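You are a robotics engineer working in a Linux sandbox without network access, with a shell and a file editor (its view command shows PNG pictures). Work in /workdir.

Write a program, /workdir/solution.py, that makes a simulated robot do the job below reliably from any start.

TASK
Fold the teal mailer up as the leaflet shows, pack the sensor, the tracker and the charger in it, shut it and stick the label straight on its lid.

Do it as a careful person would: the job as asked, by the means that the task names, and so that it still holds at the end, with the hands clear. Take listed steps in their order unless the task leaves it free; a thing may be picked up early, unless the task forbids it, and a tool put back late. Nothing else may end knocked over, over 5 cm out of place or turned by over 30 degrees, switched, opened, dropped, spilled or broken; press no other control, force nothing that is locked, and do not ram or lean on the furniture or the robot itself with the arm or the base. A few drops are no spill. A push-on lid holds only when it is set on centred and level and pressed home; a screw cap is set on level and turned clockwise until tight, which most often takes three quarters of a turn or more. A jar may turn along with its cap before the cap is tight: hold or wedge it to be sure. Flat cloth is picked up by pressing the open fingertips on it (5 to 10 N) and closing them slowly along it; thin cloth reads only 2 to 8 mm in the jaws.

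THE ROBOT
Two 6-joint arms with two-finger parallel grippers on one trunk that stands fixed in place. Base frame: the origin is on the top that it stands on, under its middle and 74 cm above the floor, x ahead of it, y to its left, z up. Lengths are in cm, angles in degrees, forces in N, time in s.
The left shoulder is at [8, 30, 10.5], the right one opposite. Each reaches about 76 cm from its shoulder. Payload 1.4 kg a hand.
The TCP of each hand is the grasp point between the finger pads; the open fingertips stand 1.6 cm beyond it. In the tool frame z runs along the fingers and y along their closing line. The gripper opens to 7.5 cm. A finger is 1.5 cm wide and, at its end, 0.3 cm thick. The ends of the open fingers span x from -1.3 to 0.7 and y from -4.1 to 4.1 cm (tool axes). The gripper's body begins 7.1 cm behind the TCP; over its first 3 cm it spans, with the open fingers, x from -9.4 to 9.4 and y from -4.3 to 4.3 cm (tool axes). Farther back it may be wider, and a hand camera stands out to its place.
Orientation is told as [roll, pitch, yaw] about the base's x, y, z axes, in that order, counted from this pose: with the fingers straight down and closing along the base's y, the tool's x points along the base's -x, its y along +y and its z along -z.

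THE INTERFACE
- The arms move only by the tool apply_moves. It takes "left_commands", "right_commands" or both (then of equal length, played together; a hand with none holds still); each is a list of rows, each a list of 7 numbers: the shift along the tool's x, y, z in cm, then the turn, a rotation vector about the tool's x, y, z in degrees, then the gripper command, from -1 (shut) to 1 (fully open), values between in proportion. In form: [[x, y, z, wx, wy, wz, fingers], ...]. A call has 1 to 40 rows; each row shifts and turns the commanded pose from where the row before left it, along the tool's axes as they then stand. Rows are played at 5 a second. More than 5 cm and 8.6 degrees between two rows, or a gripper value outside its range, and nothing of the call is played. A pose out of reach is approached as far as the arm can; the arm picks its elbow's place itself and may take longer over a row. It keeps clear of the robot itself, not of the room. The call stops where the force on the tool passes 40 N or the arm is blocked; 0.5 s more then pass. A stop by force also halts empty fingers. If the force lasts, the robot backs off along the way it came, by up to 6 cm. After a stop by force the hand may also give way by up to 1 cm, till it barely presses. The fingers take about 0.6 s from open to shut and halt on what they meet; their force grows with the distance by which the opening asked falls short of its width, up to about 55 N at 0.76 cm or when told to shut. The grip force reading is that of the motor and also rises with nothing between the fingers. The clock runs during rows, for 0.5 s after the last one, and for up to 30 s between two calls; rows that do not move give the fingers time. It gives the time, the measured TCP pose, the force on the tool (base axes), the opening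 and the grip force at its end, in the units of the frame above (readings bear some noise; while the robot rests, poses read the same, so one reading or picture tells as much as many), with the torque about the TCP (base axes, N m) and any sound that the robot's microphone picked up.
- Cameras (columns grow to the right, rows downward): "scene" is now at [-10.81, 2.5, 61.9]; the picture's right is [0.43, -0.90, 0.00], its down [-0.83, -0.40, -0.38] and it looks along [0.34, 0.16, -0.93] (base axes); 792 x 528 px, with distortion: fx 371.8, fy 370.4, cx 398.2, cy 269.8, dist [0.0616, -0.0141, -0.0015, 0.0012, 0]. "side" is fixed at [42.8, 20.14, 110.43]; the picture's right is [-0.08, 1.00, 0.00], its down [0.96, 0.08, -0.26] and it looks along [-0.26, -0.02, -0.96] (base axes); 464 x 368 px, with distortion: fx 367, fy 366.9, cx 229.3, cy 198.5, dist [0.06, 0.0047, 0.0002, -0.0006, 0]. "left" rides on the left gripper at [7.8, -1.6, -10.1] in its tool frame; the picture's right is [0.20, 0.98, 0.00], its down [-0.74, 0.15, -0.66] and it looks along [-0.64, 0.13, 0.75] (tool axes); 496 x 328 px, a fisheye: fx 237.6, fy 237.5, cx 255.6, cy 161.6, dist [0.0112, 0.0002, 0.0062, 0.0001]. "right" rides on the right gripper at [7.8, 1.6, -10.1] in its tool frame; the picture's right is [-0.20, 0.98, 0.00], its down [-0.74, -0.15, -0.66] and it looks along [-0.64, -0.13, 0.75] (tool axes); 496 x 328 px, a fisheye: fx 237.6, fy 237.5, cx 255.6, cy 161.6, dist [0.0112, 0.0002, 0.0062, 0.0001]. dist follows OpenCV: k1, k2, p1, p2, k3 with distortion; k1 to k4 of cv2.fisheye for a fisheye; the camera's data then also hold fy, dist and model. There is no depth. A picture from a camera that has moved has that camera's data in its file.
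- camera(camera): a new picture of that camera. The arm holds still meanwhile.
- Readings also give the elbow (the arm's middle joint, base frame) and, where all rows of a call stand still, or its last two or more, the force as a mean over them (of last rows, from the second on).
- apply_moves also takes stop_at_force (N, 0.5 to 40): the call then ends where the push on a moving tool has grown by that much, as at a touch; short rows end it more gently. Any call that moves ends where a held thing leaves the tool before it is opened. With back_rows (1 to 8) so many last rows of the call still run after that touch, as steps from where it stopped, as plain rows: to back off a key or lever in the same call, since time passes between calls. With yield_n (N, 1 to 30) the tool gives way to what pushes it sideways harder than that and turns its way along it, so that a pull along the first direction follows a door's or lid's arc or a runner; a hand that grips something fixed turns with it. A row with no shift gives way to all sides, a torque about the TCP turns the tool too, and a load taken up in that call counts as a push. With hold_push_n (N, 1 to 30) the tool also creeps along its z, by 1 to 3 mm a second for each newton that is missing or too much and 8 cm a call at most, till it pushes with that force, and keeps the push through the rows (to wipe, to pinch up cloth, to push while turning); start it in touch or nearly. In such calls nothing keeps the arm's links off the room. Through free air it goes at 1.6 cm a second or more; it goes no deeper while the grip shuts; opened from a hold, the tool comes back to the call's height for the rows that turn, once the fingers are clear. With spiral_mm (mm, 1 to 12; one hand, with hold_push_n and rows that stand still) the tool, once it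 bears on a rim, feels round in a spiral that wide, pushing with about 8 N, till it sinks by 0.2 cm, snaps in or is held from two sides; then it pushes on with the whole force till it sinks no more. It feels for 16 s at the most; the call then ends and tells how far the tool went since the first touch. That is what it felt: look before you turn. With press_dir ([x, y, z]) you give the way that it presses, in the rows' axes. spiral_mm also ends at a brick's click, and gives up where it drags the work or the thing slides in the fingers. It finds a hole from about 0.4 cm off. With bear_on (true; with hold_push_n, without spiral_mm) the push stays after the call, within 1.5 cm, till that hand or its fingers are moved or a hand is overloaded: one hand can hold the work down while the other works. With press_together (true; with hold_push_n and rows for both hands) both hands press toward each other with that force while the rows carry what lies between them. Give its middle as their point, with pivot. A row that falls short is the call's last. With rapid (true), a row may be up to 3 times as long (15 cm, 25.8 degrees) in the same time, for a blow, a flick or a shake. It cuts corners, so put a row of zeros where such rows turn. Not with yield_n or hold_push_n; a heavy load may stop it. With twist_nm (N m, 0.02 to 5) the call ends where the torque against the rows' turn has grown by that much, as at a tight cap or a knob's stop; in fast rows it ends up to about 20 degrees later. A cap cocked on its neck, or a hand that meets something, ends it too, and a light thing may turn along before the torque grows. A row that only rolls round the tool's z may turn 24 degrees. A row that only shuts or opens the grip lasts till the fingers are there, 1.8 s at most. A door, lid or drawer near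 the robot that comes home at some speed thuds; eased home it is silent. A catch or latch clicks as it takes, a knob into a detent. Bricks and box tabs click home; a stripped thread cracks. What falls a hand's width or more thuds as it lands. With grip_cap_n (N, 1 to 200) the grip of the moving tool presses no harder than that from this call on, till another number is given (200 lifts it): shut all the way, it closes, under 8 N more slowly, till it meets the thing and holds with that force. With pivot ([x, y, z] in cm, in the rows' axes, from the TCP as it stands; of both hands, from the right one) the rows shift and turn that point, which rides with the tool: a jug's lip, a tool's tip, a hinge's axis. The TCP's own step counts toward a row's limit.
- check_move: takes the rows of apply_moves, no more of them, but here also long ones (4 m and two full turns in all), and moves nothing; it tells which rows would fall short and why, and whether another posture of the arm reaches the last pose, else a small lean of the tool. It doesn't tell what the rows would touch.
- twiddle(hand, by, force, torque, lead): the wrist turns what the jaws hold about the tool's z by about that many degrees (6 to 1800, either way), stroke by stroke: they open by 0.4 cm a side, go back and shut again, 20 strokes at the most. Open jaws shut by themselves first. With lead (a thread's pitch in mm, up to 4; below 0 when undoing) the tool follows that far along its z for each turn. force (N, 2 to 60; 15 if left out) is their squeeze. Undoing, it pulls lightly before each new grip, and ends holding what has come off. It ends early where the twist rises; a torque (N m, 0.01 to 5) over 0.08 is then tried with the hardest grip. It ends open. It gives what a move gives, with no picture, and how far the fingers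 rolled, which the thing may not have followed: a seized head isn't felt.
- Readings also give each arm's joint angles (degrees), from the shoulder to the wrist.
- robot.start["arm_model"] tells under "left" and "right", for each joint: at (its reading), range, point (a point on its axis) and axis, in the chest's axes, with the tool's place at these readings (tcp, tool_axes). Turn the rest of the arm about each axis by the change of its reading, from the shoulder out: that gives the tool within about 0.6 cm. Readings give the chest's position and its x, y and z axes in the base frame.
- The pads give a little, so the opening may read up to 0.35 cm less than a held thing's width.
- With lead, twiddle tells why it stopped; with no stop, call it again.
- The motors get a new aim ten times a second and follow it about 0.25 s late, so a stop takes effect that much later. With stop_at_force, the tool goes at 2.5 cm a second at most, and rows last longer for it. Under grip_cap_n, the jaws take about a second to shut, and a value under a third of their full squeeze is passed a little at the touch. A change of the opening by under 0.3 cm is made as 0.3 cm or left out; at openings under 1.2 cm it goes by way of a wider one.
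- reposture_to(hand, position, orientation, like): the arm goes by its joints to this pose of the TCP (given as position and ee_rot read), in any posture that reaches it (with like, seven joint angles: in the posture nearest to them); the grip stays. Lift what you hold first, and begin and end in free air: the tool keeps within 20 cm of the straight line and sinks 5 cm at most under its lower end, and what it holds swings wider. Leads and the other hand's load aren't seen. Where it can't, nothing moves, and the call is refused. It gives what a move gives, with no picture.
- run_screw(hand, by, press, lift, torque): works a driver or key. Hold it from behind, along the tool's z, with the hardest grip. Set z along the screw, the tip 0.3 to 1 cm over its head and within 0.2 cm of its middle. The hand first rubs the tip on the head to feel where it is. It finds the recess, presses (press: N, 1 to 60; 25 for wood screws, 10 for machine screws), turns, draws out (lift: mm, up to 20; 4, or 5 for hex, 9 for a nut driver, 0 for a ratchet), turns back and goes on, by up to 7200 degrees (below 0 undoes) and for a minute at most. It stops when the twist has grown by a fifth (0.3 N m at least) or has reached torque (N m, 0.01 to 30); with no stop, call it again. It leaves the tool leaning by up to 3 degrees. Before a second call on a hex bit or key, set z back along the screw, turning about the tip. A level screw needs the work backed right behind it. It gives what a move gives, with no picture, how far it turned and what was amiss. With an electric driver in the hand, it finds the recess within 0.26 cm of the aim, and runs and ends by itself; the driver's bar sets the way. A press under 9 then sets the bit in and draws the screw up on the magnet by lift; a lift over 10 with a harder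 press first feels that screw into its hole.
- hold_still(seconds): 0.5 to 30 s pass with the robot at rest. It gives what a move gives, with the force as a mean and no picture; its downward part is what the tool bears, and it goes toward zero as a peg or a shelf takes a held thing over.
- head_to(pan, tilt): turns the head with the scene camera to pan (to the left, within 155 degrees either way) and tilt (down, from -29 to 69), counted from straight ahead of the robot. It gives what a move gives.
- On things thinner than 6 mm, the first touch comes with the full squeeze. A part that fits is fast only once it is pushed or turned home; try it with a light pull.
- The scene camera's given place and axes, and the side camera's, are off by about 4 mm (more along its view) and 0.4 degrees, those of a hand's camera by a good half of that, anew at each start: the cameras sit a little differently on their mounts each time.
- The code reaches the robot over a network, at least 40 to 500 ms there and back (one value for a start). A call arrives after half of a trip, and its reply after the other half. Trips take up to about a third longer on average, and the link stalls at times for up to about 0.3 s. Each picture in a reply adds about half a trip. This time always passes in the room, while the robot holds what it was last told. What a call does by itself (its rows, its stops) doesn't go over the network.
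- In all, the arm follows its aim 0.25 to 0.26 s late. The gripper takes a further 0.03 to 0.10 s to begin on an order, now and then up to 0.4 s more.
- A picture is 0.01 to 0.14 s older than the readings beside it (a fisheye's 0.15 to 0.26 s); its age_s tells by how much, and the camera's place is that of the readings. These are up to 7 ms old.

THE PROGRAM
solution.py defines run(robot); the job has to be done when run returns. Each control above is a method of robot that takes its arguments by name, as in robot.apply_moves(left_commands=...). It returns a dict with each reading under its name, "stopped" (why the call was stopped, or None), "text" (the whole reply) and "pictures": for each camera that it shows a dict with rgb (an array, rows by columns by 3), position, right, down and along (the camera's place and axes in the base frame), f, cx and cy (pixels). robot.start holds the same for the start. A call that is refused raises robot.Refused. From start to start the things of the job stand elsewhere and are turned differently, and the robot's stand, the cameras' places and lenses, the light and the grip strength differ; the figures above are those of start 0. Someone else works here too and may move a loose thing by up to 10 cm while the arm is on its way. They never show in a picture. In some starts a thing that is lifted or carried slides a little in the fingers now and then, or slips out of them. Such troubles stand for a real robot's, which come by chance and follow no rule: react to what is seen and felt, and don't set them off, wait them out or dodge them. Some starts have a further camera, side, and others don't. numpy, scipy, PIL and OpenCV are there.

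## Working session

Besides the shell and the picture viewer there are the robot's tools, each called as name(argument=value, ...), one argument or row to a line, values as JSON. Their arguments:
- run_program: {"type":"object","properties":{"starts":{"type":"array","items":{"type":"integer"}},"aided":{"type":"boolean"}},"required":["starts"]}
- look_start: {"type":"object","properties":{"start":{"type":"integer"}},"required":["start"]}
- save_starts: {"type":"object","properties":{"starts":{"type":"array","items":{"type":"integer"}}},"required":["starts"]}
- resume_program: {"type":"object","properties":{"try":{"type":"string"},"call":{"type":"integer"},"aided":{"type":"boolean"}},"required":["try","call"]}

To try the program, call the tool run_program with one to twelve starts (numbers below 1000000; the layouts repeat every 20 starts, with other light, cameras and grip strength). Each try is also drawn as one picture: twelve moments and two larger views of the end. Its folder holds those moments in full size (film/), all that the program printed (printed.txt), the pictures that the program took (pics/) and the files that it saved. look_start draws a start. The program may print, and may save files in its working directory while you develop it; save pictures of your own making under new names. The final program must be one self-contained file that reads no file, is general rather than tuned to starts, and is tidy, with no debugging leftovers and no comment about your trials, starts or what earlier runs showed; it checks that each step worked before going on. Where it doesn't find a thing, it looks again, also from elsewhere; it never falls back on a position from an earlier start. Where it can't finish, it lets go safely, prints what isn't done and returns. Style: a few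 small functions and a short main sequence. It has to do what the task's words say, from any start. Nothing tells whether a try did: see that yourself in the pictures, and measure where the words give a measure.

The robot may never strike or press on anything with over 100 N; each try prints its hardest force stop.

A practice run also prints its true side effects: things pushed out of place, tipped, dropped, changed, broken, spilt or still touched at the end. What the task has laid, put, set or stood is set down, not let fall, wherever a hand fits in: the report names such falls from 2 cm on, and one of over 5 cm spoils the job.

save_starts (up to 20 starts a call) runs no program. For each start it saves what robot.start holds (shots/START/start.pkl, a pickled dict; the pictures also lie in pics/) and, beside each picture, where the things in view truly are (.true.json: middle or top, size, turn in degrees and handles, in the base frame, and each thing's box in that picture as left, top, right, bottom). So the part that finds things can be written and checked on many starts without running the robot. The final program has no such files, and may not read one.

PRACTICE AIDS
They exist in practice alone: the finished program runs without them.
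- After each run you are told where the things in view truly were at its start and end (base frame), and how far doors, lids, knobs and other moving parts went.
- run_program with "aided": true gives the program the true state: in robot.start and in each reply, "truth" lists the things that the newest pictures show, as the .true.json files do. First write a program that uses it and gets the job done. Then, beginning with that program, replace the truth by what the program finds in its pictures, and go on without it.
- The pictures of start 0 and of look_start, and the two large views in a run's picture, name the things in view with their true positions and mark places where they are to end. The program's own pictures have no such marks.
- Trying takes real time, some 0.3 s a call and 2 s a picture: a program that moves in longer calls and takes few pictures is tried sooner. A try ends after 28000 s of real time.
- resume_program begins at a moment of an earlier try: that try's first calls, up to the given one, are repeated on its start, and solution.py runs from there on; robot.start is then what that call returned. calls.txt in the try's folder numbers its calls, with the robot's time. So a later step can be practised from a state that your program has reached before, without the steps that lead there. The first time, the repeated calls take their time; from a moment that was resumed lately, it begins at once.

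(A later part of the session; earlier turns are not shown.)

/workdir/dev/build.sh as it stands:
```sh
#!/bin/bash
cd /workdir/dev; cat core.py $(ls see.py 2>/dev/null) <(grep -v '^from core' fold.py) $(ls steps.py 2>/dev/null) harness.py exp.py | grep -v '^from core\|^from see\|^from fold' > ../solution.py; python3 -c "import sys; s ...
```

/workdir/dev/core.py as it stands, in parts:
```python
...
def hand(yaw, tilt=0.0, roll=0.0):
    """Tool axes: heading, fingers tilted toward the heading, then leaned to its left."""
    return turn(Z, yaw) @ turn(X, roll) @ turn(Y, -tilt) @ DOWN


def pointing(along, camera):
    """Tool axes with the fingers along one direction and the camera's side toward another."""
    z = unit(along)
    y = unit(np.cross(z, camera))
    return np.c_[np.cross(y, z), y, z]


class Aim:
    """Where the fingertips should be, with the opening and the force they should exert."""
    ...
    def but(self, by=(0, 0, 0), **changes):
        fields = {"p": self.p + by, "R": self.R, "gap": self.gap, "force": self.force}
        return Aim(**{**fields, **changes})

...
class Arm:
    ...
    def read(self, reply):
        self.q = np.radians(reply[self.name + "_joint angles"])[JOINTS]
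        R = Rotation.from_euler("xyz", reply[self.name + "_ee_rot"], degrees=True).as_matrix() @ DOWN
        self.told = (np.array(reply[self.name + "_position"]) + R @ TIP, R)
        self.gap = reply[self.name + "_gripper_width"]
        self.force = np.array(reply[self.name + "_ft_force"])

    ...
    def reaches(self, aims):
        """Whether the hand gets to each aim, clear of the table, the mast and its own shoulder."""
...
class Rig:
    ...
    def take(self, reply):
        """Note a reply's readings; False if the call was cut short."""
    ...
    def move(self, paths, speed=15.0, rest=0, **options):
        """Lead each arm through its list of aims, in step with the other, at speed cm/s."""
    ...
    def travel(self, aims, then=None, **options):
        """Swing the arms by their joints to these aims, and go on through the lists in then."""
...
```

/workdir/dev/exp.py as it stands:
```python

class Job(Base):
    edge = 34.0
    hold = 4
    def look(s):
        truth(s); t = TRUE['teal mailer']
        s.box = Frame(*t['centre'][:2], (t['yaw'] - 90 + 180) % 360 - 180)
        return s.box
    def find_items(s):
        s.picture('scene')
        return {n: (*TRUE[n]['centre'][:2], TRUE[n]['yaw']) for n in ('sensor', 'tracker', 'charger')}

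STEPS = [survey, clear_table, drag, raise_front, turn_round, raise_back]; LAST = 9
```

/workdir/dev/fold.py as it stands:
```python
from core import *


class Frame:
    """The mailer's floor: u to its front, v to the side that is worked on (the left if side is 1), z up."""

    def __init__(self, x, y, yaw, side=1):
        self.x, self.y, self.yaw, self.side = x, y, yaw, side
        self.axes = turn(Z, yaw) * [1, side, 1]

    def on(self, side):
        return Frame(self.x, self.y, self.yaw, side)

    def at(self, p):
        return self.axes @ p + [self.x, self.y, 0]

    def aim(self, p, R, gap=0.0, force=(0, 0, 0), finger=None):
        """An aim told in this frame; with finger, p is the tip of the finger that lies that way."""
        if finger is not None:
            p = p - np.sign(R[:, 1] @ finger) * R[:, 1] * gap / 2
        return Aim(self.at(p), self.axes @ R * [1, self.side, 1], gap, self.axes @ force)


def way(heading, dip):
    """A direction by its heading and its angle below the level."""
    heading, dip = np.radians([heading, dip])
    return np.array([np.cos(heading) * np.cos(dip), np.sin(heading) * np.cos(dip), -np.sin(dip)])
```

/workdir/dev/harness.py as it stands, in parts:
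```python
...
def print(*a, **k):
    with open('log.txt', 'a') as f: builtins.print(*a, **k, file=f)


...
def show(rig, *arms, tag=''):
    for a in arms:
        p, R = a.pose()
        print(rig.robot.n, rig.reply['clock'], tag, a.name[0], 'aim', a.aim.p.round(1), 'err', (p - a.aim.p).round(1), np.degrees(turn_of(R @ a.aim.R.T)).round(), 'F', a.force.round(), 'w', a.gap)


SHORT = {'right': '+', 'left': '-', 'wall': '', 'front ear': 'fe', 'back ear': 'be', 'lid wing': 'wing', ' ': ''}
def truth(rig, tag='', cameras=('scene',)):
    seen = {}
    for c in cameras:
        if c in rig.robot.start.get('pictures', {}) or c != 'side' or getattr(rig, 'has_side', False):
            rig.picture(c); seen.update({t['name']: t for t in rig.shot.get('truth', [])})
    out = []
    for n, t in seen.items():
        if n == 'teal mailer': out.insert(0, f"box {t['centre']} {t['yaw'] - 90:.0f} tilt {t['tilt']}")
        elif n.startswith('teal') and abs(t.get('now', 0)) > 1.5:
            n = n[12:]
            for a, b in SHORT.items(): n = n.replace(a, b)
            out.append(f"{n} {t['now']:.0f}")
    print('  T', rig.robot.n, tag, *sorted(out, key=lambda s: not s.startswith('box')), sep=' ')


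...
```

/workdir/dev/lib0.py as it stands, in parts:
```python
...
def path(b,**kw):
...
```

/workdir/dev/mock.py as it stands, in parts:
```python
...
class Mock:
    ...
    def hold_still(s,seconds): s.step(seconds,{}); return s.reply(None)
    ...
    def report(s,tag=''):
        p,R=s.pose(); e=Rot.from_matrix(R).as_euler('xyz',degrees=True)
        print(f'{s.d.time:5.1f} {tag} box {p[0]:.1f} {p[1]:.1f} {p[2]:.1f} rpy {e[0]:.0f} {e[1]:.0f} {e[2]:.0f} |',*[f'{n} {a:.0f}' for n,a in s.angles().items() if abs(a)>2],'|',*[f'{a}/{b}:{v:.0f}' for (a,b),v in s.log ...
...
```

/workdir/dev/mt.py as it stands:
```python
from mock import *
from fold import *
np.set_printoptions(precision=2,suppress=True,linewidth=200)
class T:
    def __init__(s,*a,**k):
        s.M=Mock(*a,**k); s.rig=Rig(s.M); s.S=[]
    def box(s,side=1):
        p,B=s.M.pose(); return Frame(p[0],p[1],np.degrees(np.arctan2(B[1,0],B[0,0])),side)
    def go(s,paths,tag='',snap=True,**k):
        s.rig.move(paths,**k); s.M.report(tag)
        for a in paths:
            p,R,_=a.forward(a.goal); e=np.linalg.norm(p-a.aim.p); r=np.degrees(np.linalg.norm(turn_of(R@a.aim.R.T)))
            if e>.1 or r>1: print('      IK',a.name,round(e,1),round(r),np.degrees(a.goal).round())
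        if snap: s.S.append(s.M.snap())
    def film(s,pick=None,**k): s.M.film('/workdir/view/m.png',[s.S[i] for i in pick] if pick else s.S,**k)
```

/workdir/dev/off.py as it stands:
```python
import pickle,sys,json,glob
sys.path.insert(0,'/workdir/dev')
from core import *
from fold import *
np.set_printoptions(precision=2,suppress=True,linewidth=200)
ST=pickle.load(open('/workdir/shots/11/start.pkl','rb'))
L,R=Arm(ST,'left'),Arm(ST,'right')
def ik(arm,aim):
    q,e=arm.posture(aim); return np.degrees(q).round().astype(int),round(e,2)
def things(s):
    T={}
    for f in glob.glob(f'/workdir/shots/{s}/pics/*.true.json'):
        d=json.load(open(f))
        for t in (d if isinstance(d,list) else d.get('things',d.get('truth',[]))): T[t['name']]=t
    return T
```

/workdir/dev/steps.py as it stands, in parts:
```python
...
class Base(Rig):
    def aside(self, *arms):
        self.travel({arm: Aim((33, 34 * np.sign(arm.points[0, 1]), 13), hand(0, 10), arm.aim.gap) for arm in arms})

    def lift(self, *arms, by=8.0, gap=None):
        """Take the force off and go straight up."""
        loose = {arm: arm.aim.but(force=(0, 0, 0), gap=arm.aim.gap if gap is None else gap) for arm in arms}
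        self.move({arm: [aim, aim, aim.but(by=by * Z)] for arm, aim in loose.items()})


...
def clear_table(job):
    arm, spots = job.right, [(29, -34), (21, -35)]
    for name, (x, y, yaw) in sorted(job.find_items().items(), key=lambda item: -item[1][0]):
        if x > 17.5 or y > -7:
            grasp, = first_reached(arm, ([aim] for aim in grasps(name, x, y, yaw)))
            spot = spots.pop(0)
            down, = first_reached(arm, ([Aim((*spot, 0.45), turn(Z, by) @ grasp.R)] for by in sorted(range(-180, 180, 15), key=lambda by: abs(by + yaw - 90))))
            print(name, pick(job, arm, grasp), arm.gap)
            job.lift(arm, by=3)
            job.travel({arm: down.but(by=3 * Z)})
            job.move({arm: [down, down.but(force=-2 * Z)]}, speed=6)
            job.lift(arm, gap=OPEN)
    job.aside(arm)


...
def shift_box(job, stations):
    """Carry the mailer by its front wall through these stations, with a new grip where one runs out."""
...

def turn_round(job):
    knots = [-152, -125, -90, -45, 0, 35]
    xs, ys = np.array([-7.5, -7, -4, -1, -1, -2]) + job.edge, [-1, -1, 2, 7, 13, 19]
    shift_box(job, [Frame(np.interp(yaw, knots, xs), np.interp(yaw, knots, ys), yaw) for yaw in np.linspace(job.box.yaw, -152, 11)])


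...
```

View /workdir/view/m.png

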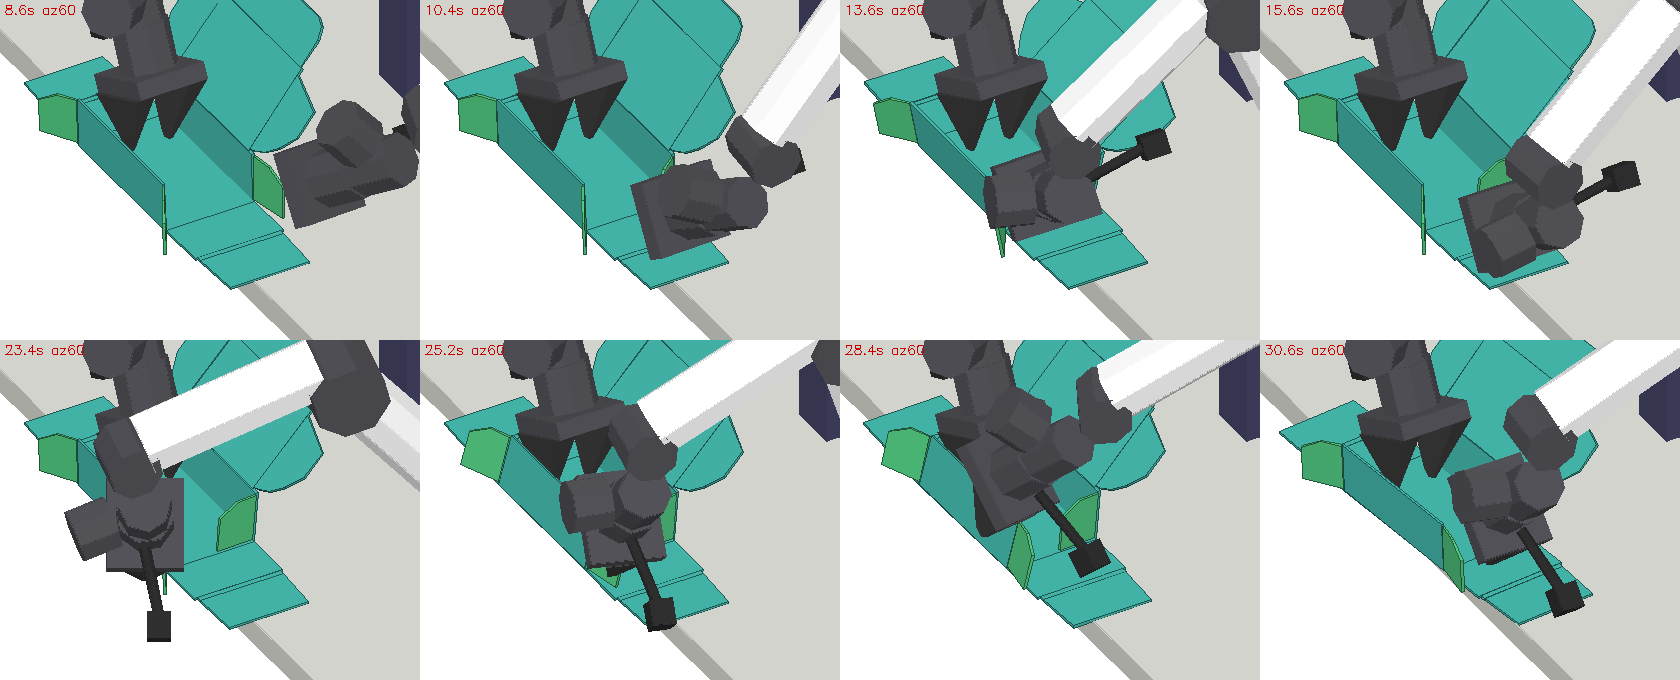

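```bash
cd /workdir/dev; cat > t11.py <<'EOF'
from mt import *
t=T(32,float(sys.argv[1]),float(sys.argv[2]),angles={'front':88,'back':88,'fear':-30,'bear':-25,'lid':-36}); rig=t.rig; L,R=rig.left,rig.right
b=t.box(1)
def ear(e,a,roll,f=0,r=4.1,off=.6,z=1.8,hd=-90,tilt=48):
    d,n=way(90+e*a,0),way(90+e*a-e*90,0)
    return b.aim(np.array([e*5.65,9.48,z])+r*d+off*n,hand(hd,tilt,-e*roll),0,-f*n)
h=b.aim((-1,-5.5,.3),pointing(way(90,65),-Y),4.5)
for e in(1,-1):
    hd=-90 if e>0 else -105
    first=ear(e,-30,25,r=9,z=3,off=2,hd=hd)
    if e>0:
        rig.travel({R:h.but(by=10*Z),L:first.but(by=(0,3,5))},then={R:[h.but(by=2*Z)],L:[first]}); t.M.report('near')
        t.go({R:[h,h.but(force=-15*Z)]},'hold',speed=8,snap=False)
    else:
        t.go({L:[ear(e,0,10,r=9,z=3,hd=hd),first]},'near',snap=False)
    t.go({L:[ear(e,-40,25,r=4.1,off=2,hd=hd)]},'in',speed=8)
    t.go({L:[ear(e,a,h_,f,hd=hd) for a,h_,f in((-20,25,.5),(15,25,1),(50,20,1.5))]},'50',speed=8)
    t.go({L:[ear(e,a,h_,f) for a,h_,f in((80,10,1.5),(110,-5,2),(135,-15,2),(158,-20,2.5))]},'158',speed=7,rest=5)
    t.go({L:[ear(e,130,-10),ear(e,90,0,off=2),ear(e,90,0,off=7,z=3)]},'out',speed=10)
t.film(views=((60,35),),centre=(31,8,5),scale=9)
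EOF
python3 t11.py 0 0
```

```text
  6.2 near box 32.0 -0.0 0.2 rpy -0 -0 -0 | front 88 back 85 lid -39 fear+ -30 bear+ -25 fear- -30 bear- -25 |
  7.6 hold box 32.0 0.0 0.2 rpy 0 -0 0 | front 88 back 85 lid -39 fear+ -30 bear+ -25 fear- -30 bear- -25 | R.finger/floor:12
  9.0 in box 32.0 0.0 0.2 rpy 0 -0 0 | front 88 back 85 lid -39 fear+ -30 bear+ -25 fear- -30 bear- -25 | R.finger/floor:12
 10.8 50 box 32.0 0.0 0.2 rpy 0 -0 0 | front 91 back 85 lid -39 fear+ 50 bear+ -25 fear- -30 bear- -25 | R.finger/floor:11 L.finger/fear+:1
 14.2 158 box 32.1 -0.1 0.2 rpy 0 -0 -1 | front 81 back 85 lid -39 fear+ 160 bear+ -25 fear- -30 bear- -25 | L.finger/fear+:10 R.finger/floor:19
 16.4 out box 32.1 -0.1 0.2 rpy 0 -0 -1 | front 88 back 85 lid -39 fear+ 84 bear+ -25 fear- -30 bear- -25 | L.finger/fear+:4 R.finger/floor:21
 18.2 near box 32.1 -0.1 0.2 rpy 0 -0 -1 | front 88 back 85 lid -39 fear+ 84 bear+ -25 fear- -30 bear- -25 | R.finger/floor:17
 19.6 in box 32.2 -0.4 0.2 rpy 0 -0 -1 | front 88 back 91 lid -28 fear+ 84 bear+ -25 wing+ -47 fear- -30 bear- -25 | R.finger/floor:26 L.rail/wing+:39 R.finger/back:19 L.finger/wing+:5
 21.4 50 box 34.3 -2.3 0.2 rpy 0 -0 -16 | front 88 back 91 lid -18 fear+ 84 bear+ -23 wing+ -30 fear- -30 bear- -25 | L.rail/wing+:42 L.finger/wing+:14 R.finger/floor:48 R.finger/back:10 L.finger/bear+:2 R.finger/wing-:3 R.finger/lid:18
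 25.0 158 box 34.1 -9.4 0.2 rpy -0 -0 -63 | front 88 back 73 lid -15 fear+ 84 bear+ -23 wing+ -84 fear- -30 bear- -17 | L.rail/wing+:65 L.finger/wing+:21 R.finger/floor:49 R.finger/lid:29 R.finger/back:28
 27.4 out box 33.8 -9.4 0.1 rpy -0 0 -65 | front 88 back 72 lid -39 fear+ 84 bear+ -24 wing+ -43 fear- -30 bear- -17 | L.rail/wing+:20 R.finger/floor:30 R.finger/back:4 R.finger/lid:17 L.rail/lid:2 L.rail/tuck:0
```

```bash
cd /workdir/dev; cat > t11.py <<'EOF'
from mt import *
t=T(31,float(sys.argv[1]),float(sys.argv[2]),angles={'front':88,'back':88,'fear':-30,'bear':-30,'lid':-36}); rig=t.rig; L,R=rig.left,rig.right
b=t.box(1)
def ear(e,a,R_,f=0,r=4.0,off=.6,z=1.8):
    d,n=way(90+e*a,0),way(90+e*a-e*90,0)
    return b.aim(np.array([e*5.65,9.48,z])+r*d+off*n,R_,0,-f*n)
h=b.aim((-1,-5.5,.3),pointing(way(90,65),-Y),4.5)
for e in(1,-1):
    O=(lambda a:hand(-90,48,np.interp(a,[15,160],[-28,20]))) if e>0 else (lambda a:pointing(way(np.interp(a,[-20,130],[-45,-92]),np.interp(a,[40,130],[31,40])),-X-np.interp(a,[60,150],[0,.8])*Z))
    first=ear(e,-35,O(-30),r=9,z=3,off=2.5)
    if e>0:
        rig.travel({R:h.but(by=10*Z),L:first.but(by=(0,3,5))},then={R:[h.but(by=2*Z)],L:[first]}); t.M.report('near')
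        t.go({R:[h,h.but(force=-15*Z)]},'hold',speed=8,snap=False)
    else:
        rig.travel({L:ear(e,10,O(30),r=9,z=3)},then={L:[first]}); t.M.report('near')
    P=[ear(e,-40,O(-40),off=2.5)]+[ear(e,a,O(a),f) for a,f in((-20,.5),(15,1),(50,1.5),(80,1.5),(110,2),(135,2),(158,2.5))]
    for a in [first]+P: print('     ',*ik(L,a),L.reaches([a]),end='')
    print()
    t.go({L:P[:1]},'in',speed=8)
    t.go({L:P[1:4]},'50',speed=8)
    t.go({L:P[4:]},'158',speed=7,rest=5)
    t.go({L:[ear(e,130,O(130)),ear(e,90,O(110),off=2),ear(e,90,O(110),off=7,z=3)]},'out',speed=10)
t.film(views=((30,35),),centre=(31,8,5),scale=9)
EOF
python3 t11.py 0 -30
```

```text
     ? IK left 6.9 [ 16.  62.  36.  86.  44. -84.]
  7.0 near box 31.0 0.0 0.2 rpy 0 -0 -30 | front 88 back 85 lid -39 fear+ -30 bear+ -30 fear- -30 bear- -30 |
  8.4 hold box 31.0 -0.0 0.2 rpy 0 0 -30 | front 88 back 85 lid -39 fear+ -30 bear+ -30 fear- -30 bear- -30 | R.finger/floor:7Traceback (most recent call last):
  File "/workdir/dev/t11.py", line 17, in <module>
    for a in [first]+P: print('     ',*ik(L,a),L.reaches([a]),end='')
                                       ^^
NameError: name 'ik' is not defined. Did you mean: 'id'?
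```

```bash
cd /workdir/dev; cat > t10.py <<'EOF'
from off import *
def ear(b,e,a,R_,f=0,r=4.0,off=.6,z=1.8):
    d,n=way(90+e*a,0),way(90+e*a-e*90,0)
    return b.aim(np.array([e*5.65,9.48,z])+r*d+off*n,R_,0,-f*n)
I=np.interp
OS={'front nat':(1,lambda a:hand(-90,48,I(a,[15,160],[-28,20]))),
    'front vert':(1,lambda a:pointing(way(I(a,[40,150],[-90,-72]),I(a,[0,100],[31,44])),-Z*I(a,[20,100],[0,1])-X*I(a,[60,150],[1,0]))),
    'back':(-1,lambda a:pointing(way(I(a,[-20,130],[-45,-92]),I(a,[40,130],[31,40])),-X-I(a,[60,150],[0,.8])*Z))}
for x,y,yaw in((31,0,-30),(29,4,-30),(31,0,-20),(31,-4,-15),(31,-4,-20),(28,0,-20)):
    b=Frame(x,y,yaw,1); print(x,y,yaw)
    for n,(e,O) in OS.items():
        P=[ear(b,e,-35,O(-30),r=8,z=3,off=2.5),ear(b,e,-40,O(-40),off=2.5)]+[ear(b,e,a,O(a)) for a in(15,80,158)]
        print('  ',n,*[f"{' '.join(map(str,ik(L,a)[0]))} {'ok' if L.reaches([a]) else 'NO'} |" for a in P])
EOF
python3 t10.py
```

```text
31 0 -30
   front nat 17 59 40 85 44 -83 NO | 21 58 46 85 44 -84 NO | 17 50 61 85 47 -91 NO | 19 40 79 79 44 -106 ok | 25 21 111 35 41 -98 ok |
   front vert 11 71 28 85 33 -14 NO | 15 69 37 85 33 -17 NO | 11 60 54 85 37 -26 NO | 17 39 83 65 42 -49 ok | 27 23 105 38 46 -69 ok |
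   back -10 -2 144 30 31 -18 ok | 1 -4 151 9 34 2 ok | 1 17 126 28 31 -9 ok | 11 33 100 55 35 -25 ok | 22 32 96 63 41 -45 ok |
29 4 -30
   front nat 14 53 52 85 47 -89 NO | 17 51 58 85 46 -90 NO | 13 44 71 85 50 -96 NO | 14 35 88 80 46 -112 ok | 20 15 118 39 40 -105 ok |
   front vert 8 64 43 85 35 -22 NO | 11 62 51 85 35 -25 NO | 7 54 65 85 39 -33 NO | 12 34 91 67 43 -56 ok | 22 17 113 40 45 -76 ok |
   back -22 2 140 50 32 -41 NO | -11 -4 149 28 31 -19 NO | -7 17 127 42 31 -25 ok | 5 30 105 60 36 -35 ok | 17 27 104 65 42 -53 ok |
31 0 -20
   front nat 13 56 48 85 43 -81 NO | 17 56 52 85 42 -81 NO | 14 47 68 85 44 -88 NO | 17 30 95 65 42 -94 ok | 25 13 123 20 44 -83 ok |
   front vert 8 66 40 85 33 -16 NO | 12 63 51 80 32 -16 ok | 8 51 72 75 35 -21 ok | 15 28 100 50 41 -37 ok | 27 16 116 25 49 -57 ok |
   back -10 -22 160 19 34 0 NO | 5 -20 165 -5 42 21 NO | 0 5 143 10 34 7 ok | 10 22 117 37 35 -10 ok | 22 23 110 47 40 -31 ok |
31 -4 -15
   front nat 16 58 46 85 40 -76 NO | 20 58 48 85 39 -75 NO | 18 50 65 85 41 -82 NO | 23 25 101 51 42 -79 ok | 32 12 125 9 50 -69 ok |
   front vert 11 63 47 77 31 -9 ok | 15 54 67 59 31 0 ok | 12 44 85 57 33 -6 ok | 20 24 107 36 43 -21 ok | 33 16 117 16 54 -44 ok |
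   back 10 -39 171 1 49 31 NO | 24 -25 172 -20 60 42 ok | 11 -2 154 -11 42 29 ok | 16 16 126 17 38 9 ok | 28 20 115 32 41 -13 ok |
31 -4 -20
   front nat 17 60 41 85 41 -76 NO | 21 60 44 85 40 -76 NO | 19 51 62 85 42 -83 NO | 23 31 93 59 42 -86 ok | 31 16 120 15 47 -75 ok |
   front vert 12 71 32 85 32 -10 NO | 16 63 50 73 31 -7 ok | 13 51 72 68 34 -13 ok | 21 29 99 44 42 -28 ok | 32 19 112 22 52 -50 ok |
   back 4 -26 165 2 42 20 NO | 18 -18 167 -18 51 34 ok | 9 4 146 -4 38 21 ok | 16 22 118 27 36 1 ok | 28 24 108 41 40 -21 ok |
28 0 -20
   front nat 14 52 56 85 43 -83 NO | 19 52 60 85 42 -83 NO | 15 44 75 85 44 -90 NO | 19 23 104 60 42 -92 ok | 28 7 130 16 45 -80 ok |
   front vert 9 62 50 85 33 -20 NO | 13 54 68 70 32 -14 ok | 9 44 84 68 35 -20 ok | 16 22 109 46 41 -35 ok | 29 10 123 22 50 -54 ok |
   back -12 -31 164 28 33 -4 NO | 6 -32 171 1 43 22 NO | 0 -2 150 9 34 7 ok | 11 16 125 33 35 -9 ok | 24 17 118 42 40 -27 ok |
```

```bash
cd /workdir/dev; python3 - <<'EOF'
s=open('steps.py').read()
i=s.index('def turn_round(job):')
s=s[:i]+'''def place_box(job, setback, y, yaw):
    """Bring the mailer to this pose, its middle setback from the table's edge, swinging wide of the mast."""
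    for _ in range(3):
        box, goal = job.look(), Frame(job.edge - setback, y, yaw)
        if abs(box.x - goal.x) < 1 and abs(box.y - y) < 3 and abs(box.yaw - yaw) < 5:
            return
        stations = []
        for t in np.linspace(0, 1, int(abs(box.yaw - yaw) / 18) + 2):
            x, y_now, yaw_now = (1 - t) * np.array([box.x, box.y, box.yaw]) + t * np.array([goal.x, y, yaw])
            stations.append(Frame(x + 4 * np.sin(np.pi * t) * (job.lid_flat), y_now, yaw_now))
        shift_box(job, stations[1:])


def turn_round(job):
    job.lid_flat = True
    place_box(job, 4.5, -2, -100)


def raise_back(job):
    box, pusher, holder = job.look(), job.left, job.right

    def plough(u, v, z, dip, heading, force=(0, 0, 0)):
        return box.aim((u, v, z), pointing(way(heading, dip), -Y), force=force)

    def arc(angle, push, dip, off=0.5):
        out, up = way(180, -angle), way(180, -angle - 90)
        return plough(*((-5.65, 1, 0.15) + 5 * out - off * up), dip, 5, push * up)

    hold = box.aim((2.8, -1, 0.3), pointing(way(180, 79), -Y))
    job.travel({holder: hold.but(by=10 * Z), pusher: plough(-33, 6, 5, 33, 20)},
               then={holder: [hold.but(by=2 * Z)], pusher: [plough(-32, 6, -1, 33, 20)]})
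    job.move({holder: [hold, hold.but(force=-22 * Z)]}, speed=8); show(job, pusher, holder)
    job.move({pusher: [plough(-28, 6, -1.5, 33, 20), plough(-27, 6, 0, 32, 20), plough(-25.5, 5.5, 4, 20, 25)]}, speed=8); show(job, pusher); truth(job)
    job.move({pusher: [plough(-22, 5, 8.5, 10, 30), plough(-17, 4, 9.5, 8, 30), plough(-12.5, 3, 8, 12, 25), plough(-9.5, 2, 5.5, 22, 15)]}, speed=8); show(job, pusher); truth(job)
    job.move({pusher: [arc(75, 3, 28), arc(90, 4, 30), arc(105, 5, 32), arc(120, 6, 34)]}, speed=8); show(job, pusher); truth(job)
    job.move({pusher: [arc(135, 9, 35, 0.3), arc(146, 16, 35, 0.3)]}, speed=4, rest=1); show(job, pusher, holder); truth(job)
    job.take(job.robot.hold_still(seconds=job.hold)); truth(job)
    job.move({pusher: [arc(130, 4, 35), arc(105, 1, 35), arc(85, 0, 35), plough(-16, 3, 5, 35, 5), plough(-26, 3, 5, 35, 15)]}, speed=8)
    job.lift(holder)
    job.aside(pusher, holder)
    job.lid_flat = False
    truth(job)


def fold_ear(job, end, side):
    """Swing the ear at the front (end 1) or the back (end -1) well past square."""
    box, (pusher, holder) = job.look().on(side), (job.left, job.right)[::side]

    def sweep(angle, push=0.0, radius=4.0, off=0.6, z=1.8):
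        if end > 0:
            R = hand(-90, 48, np.interp(angle, [15, 160], [-28, 20]))
        else:
            R = pointing(way(np.interp(angle, [-20, 130], [-45, -92]), np.interp(angle, [40, 130], [31, 40])),
                         -X - np.interp(angle, [60, 150], [0, 0.8]) * Z)
        out, face = way(90 + end * angle, 0), way(90 + end * (angle - 90), 0)
        return box.aim((end * 5.65, 9.48, z) + radius * out + off * face, R, force=-push * face)

    hold = box.aim((-1, -6.5, 0.3), pointing(way(90, 60), -Y), 4.5)
    near = sweep(-35, radius=8, off=2.5, z=3)
    job.travel({holder: hold.but(by=10 * Z), pusher: near.but(by=box.axes @ (0, 4, 3))},
               then={holder: [hold.but(by=2 * Z)], pusher: [near]})
    job.move({holder: [hold, hold.but(force=-15 * Z)], pusher: sweep(-40, off=2.5)}, speed=8); show(job, pusher, holder); truth(job)
    job.move({pusher: [sweep(-20, 0.5), sweep(15, 1), sweep(50, 1.5)]}, speed=8); show(job, pusher); truth(job)
    job.move({pusher: [sweep(80, 1.5), sweep(110, 2), sweep(135, 2), sweep(158, 2.5)]}, speed=7, rest=5); show(job, pusher); truth(job)
    job.move({pusher: [sweep(130), sweep(100, off=2), sweep(100, off=7, z=3)]}, speed=10)
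    job.lift(holder)
    job.aside(pusher, holder)
    truth(job)


def ears(side):
    def step(job):
        place_box(job, 4, 0, -30 * side)
        fold_ear(job, -1, side)
        fold_ear(job, 1, -side)
    return step
'''
s=s.replace("arm, spots = job.right, [(29, -34), (21, -35)]","arm, spots = job.right, [(29, -35), (22, -37), (5, -14)]").replace("if x > 17.5 or y > -7:","if x > 9 or y > -10:")
open('steps.py','w').write(s)
s=open('exp.py').read()
s=s.replace("STEPS = [survey, clear_table, drag, raise_front, turn_round, raise_back]; LAST = 9","STEPS = [survey, clear_table, drag, raise_front, turn_round, raise_back, ears(1), ears(-1)]; LAST = 6")
open('exp.py','w').write(s)
s=open('harness.py').read()
s=s.replace("""def truth(rig, tag='', cameras=('scene',)):
    seen = {}
    for c in cameras:
        if c in rig.robot.start.get('pictures', {}) or c != 'side' or getattr(rig, 'has_side', False):""","""def truth(rig, tag='', cameras=('side', 'scene')):
    seen = {}
    for c in cameras:
        if c != 'side' or getattr(rig, 'has_side', False):""")
open('harness.py','w').write(s)
EOF
python3 - <<'EOF'
import sys; sys.path.insert(0,'/workdir/dev')
from off import *
import os
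print([(s,round(things(s)['teal mailer']['yaw']-90)) for s in range(20) if os.path.exists(f'/workdir/shots/{s}/pics/000_side.png')])
sys.argv=['']
import steps
for spot in [(29,-35),(22,-37),(5,-14)]:
    print(spot,[(by,t) for by in range(-180,180,45) for t in(15,5,25,-5,-15) if R.reaches([Aim((*spot,.45),hand(by,t))])][:14])
EOF
./build.sh
```

```text
[(0, 10), (1, 24), (2, -21), (3, -6), (4, -7), (5, -1), (6, 21), (7, -3), (8, 5), (9, 23), (10, 6), (11, 2), (12, 29), (13, 9), (14, 11), (15, 12), (16, -5), (17, 10), (18, 29), (19, -27)]
(29, -35) [(-135, -5), (-135, -15), (-90, 15), (-90, 5), (-90, 25), (-90, -5), (-90, -15), (-45, 15), (-45, 5), (-45, 25), (-45, -5), (-45, -15), (0, 15), (0, 5)]
(22, -37) [(-135, 15), (-135, 5), (-135, -5), (-135, -15), (-90, 15), (-90, 5), (-90, 25), (-90, -5), (-90, -15), (-45, -15), (0, -15), (45, 15), (45, 5), (45, 25)]
(5, -14) [(-180, 15), (-180, 5), (-180, 25), (-180, -5), (-180, -15), (0, 15), (0, 5), (0, 25), (0, -5), (0, -15), (45, 15), (45, 5), (45, 25), (45, -5)]
```

```bash
cd /workdir/dev; sed -i 's/LAST = 6/LAST = 7/' exp.py; ./build.sh
```

```text
(no output)
```

run_program(
  starts=[11,19],
  aided=true,
)

```text
start 11: the program ran to its end; ended at 200 s after 138 calls; force stops 0; side effects: none; picture: runs/020_start11/film.png
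truly, at the start (base frame, cm): teal mailer middle [25.8, 9.1, 0.2], turned 92.0 degrees; sensor middle [24.7, -21.1, 0.9], turned 88.0 degrees; teal mailer inside top [25.4, 9.1, 0.3], turned 92.0 degrees; tracker middle [13.4, -19.8, 0.9], turned 118.0 degrees; charger middle [1.3, -14.4, 0.9], turned 87.0 degrees; label middle [13.2, 53.2, 7.5], turned 119.0 degrees; teal mailer right front ear middle [34.1, 21.3, 0.2], turned to -0.0 degrees (shut 90.0, open 0.0); teal mailer right inner wall middle [25.3, 29.0, 0.2], turned to 0.0 degrees (shut 90.0, open 0.0); teal mailer right wall top middle [25.4, 25.6, 0.2], turned to 0.0 degrees (shut 90.0, open 0.0); teal mailer right outer wall middle [25.5, 22.1, 0.2], turned to -0.0 degrees (shut 90.0, open 0.0); teal mailer front wall middle [34.6, 9.3, 0.2], turned to -0.0 degrees (shut 90.0, open 0.0); teal mailer left inner wall middle [26.4, -10.8, 0.2], turned to 0.0 degrees (shut 90.0, open 0.0); teal mailer right back ear middle [16.8, 20.8, 0.2], turned to 0.0 degrees (shut 90.0, open 0.0); teal mailer left wall top middle [26.3, -7.4, 0.2], turned to 0.0 degrees (shut 90.0, open 0.0); teal mailer left front ear middle [34.8, -2.6, 0.2], turned to -0.0 degrees (shut 90.0, open 0.0); teal mailer left outer wall middle [26.2, -3.9, 0.2], turned to -0.0 degrees (shut 90.0, open 0.0)
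truly, at the end (base frame, cm): teal mailer middle [30.9, -6.7, 0.2], turned 27.0 degrees; sensor middle [28.4, -31.4, 0.9], turned 85.0 degrees; teal mailer inside top [30.7, -6.3, 0.3], turned 27.0 degrees; tracker middle [12.3, -24.6, 0.9], turned 121.0 degrees; charger middle [1.3, -14.4, 0.9], turned 87.0 degrees; label middle [13.2, 53.2, 7.5], turned 119.0 degrees; teal mailer left front ear middle [23.6, -18.1, 3.2], turned to -30.2 degrees (shut 90.0, open 0.0); teal mailer front wall middle [33.5, -11.7, 3.3], turned to 90.4 degrees (shut 90.0, open 0.0); teal mailer right lid wing middle [36.0, 7.8, 7.4], turned to -3.0 degrees (shut 90.0, open 0.0); teal mailer left outer wall middle [19.3, -12.5, 0.2], turned to 0.1 degrees (shut 90.0, open 0.0); teal mailer left wall top middle [16.2, -14.1, 0.2], turned to -0.0 degrees (shut 90.0, open 0.0); teal mailer right back ear middle [37.8, 6.3, 0.9], turned to -1.3 degrees (shut 90.0, open 0.0); teal mailer left inner wall middle [13.1, -15.6, 0.2], turned to -0.0 degrees (shut 90.0, open 0.0); teal mailer tuck flap middle [25.9, 3.4, 14.8], turned to -51.5 degrees (shut 90.0, open 0.0); teal mailer right front ear middle [44.4, -8.0, 3.2], turned to -37.9 degrees (shut 90.0, open 0.0); label feeder middle [9.7, 51.2, 3.8], turned 119.0 degrees
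truly, parts that move: teal mailer right front ear turns from 90 (shut) to 0 (open) degrees: -0 at the start, -72.6 to -0 on the way, -37.9 at the end; teal mailer right inner wall turns from 90 (shut) to 0 (open) degrees: 0 at the start, 0 to 0 on the way, -0 at the end; teal mailer right wall top turns from 90 (shut) to 0 (open) degrees: 0 at the start, 0 to 0 on the way, -0 at the end; teal mailer right outer wall turns from 90 (shut) to 0 (open) degrees: -0 at the start, -0.5 to 0.9 on the way, -0.5 at the end; teal mailer front wall turns from 90 (shut) to 0 (open) degrees: -0 at the start, -0 to 159.4 on the way, 90.4 at the end; teal mailer left inner wall turns from 90 (shut) to 0 (open) degrees: 0 at the start, 0 to 0 on the way, -0 at the end; teal mailer right back ear turns from 90 (shut) to 0 (open) degrees: 0 at the start, -5.9 to 1.7 on the way, -1.3 at the end; teal mailer left wall top turns from 90 (shut) to 0 (open) degrees: 0 at the start, 0 to 0 on the way, -0 at the end

start 19: the program ran to its end; ended at 279 s after 147 calls; force stops 0; side effects: none; picture: runs/020_start19/film.png
truly, at the start (base frame, cm): teal mailer middle [21.4, 17.8, 0.2], turned 63.0 degrees; sensor middle [22.4, -6.0, 0.9], turned 99.0 degrees; teal mailer inside top [21.0, 17.9, 0.3], turned 63.0 degrees; tracker middle [24.0, -15.1, 0.9], turned 115.0 degrees; charger middle [7.7, -10.0, 0.9], turned 86.0 degrees; label middle [8.6, 51.9, 7.5], turned 65.0 degrees; teal mailer right front ear middle [34.5, 24.6, 0.2], turned to -0.0 degrees (shut 90.0, open 0.0); teal mailer right inner wall middle [30.4, 35.5, 0.2], turned to 0.0 degrees (shut 90.0, open 0.0); teal mailer right wall top middle [28.8, 32.5, 0.2], turned to 0.0 degrees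 (shut 90.0, open 0.0); teal mailer right outer wall middle [27.2, 29.4, 0.2], turned to -0.0 degrees (shut 90.0, open 0.0); teal mailer front wall middle [29.2, 13.8, 0.2], turned to 0.0 degrees (shut 90.0, open 0.0); teal mailer right back ear middle [19.1, 32.4, 0.2], turned to 0.0 degrees (shut 90.0, open 0.0); teal mailer back wall middle [13.5, 21.7, 0.2], turned to -0.0 degrees (shut 90.0, open 0.0); teal mailer right lid wing middle [10.8, 35.5, 0.2], turned to 0.0 degrees (shut 90.0, open 0.0); teal mailer left front ear middle [23.7, 3.2, 0.2], turned to -0.0 degrees (shut 90.0, open 0.0); teal mailer left outer wall middle [15.5, 6.2, 0.2], turned to -0.0 degrees (shut 90.0, open 0.0)
truly, at the end (base frame, cm): teal mailer middle [31.9, -4.8, 0.2], turned 31.0 degrees; sensor middle [21.1, -36.5, 0.9], turned 82.0 degrees; teal mailer inside top [31.7, -4.4, 0.3], turned 31.0 degrees; tracker middle [28.7, -35.4, 0.9], turned 84.0 degrees; charger middle [7.5, -10.1, 0.9], turned 82.0 degrees; label middle [8.6, 51.9, 7.5], turned 65.0 degrees; teal mailer left front ear middle [25.1, -16.6, 3.1], turned to -18.0 degrees (shut 90.0, open 0.0); teal mailer right lid wing middle [35.8, 10.1, 7.5], turned to -5.3 degrees (shut 90.0, open 0.0); teal mailer front wall middle [34.9, -9.8, 3.3], turned to 87.0 degrees (shut 90.0, open 0.0); teal mailer right back ear middle [37.7, 8.7, 1.0], turned to -1.2 degrees (shut 90.0, open 0.0); teal mailer left wall top middle [17.8, -13.3, 0.2], turned to 0.8 degrees (shut 90.0, open 0.0); teal mailer left outer wall middle [20.7, -11.5, 0.2], turned to 0.4 degrees (shut 90.0, open 0.0); teal mailer left inner wall middle [14.8, -15.1, 0.3], turned to 0.9 degrees (shut 90.0, open 0.0); teal mailer tuck flap middle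 [26.2, 4.6, 15.0], turned to -48.5 degrees (shut 90.0, open 0.0); teal mailer lid middle [26.5, 4.2, 7.4], turned to 85.2 degrees (shut 90.0, open 0.0); teal mailer back wall middle [27.4, 2.6, 1.1], turned to 17.2 degrees (shut 90.0, open 0.0)
truly, parts that move: teal mailer right front ear turns from 90 (shut) to 0 (open) degrees: -0 at the start, -18.1 to -0 on the way, -18 at the end; teal mailer right inner wall turns from 90 (shut) to 0 (open) degrees: 0 at the start, 0 to 0 on the way, 0 at the end; teal mailer right wall top turns from 90 (shut) to 0 (open) degrees: 0 at the start, 0 to 0 on the way, 0 at the end; teal mailer right outer wall turns from 90 (shut) to 0 (open) degrees: -0 at the start, -0.5 to 1 on the way, -0.5 at the end; teal mailer front wall turns from 90 (shut) to 0 (open) degrees: 0 at the start, 0 to 150.4 on the way, 87 at the end; teal mailer right back ear turns from 90 (shut) to 0 (open) degrees: 0 at the start, -10 to 1.3 on the way, -1.2 at the end; teal mailer back wall turns from 90 (shut) to 0 (open) degrees: -0 at the start, -0.1 to 43.1 on the way, 17.2 at the end; teal mailer right lid wing turns from 90 (shut) to 0 (open) degrees: 0 at the start, -15.8 to 0.1 on the way, -5.3 at the end
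```

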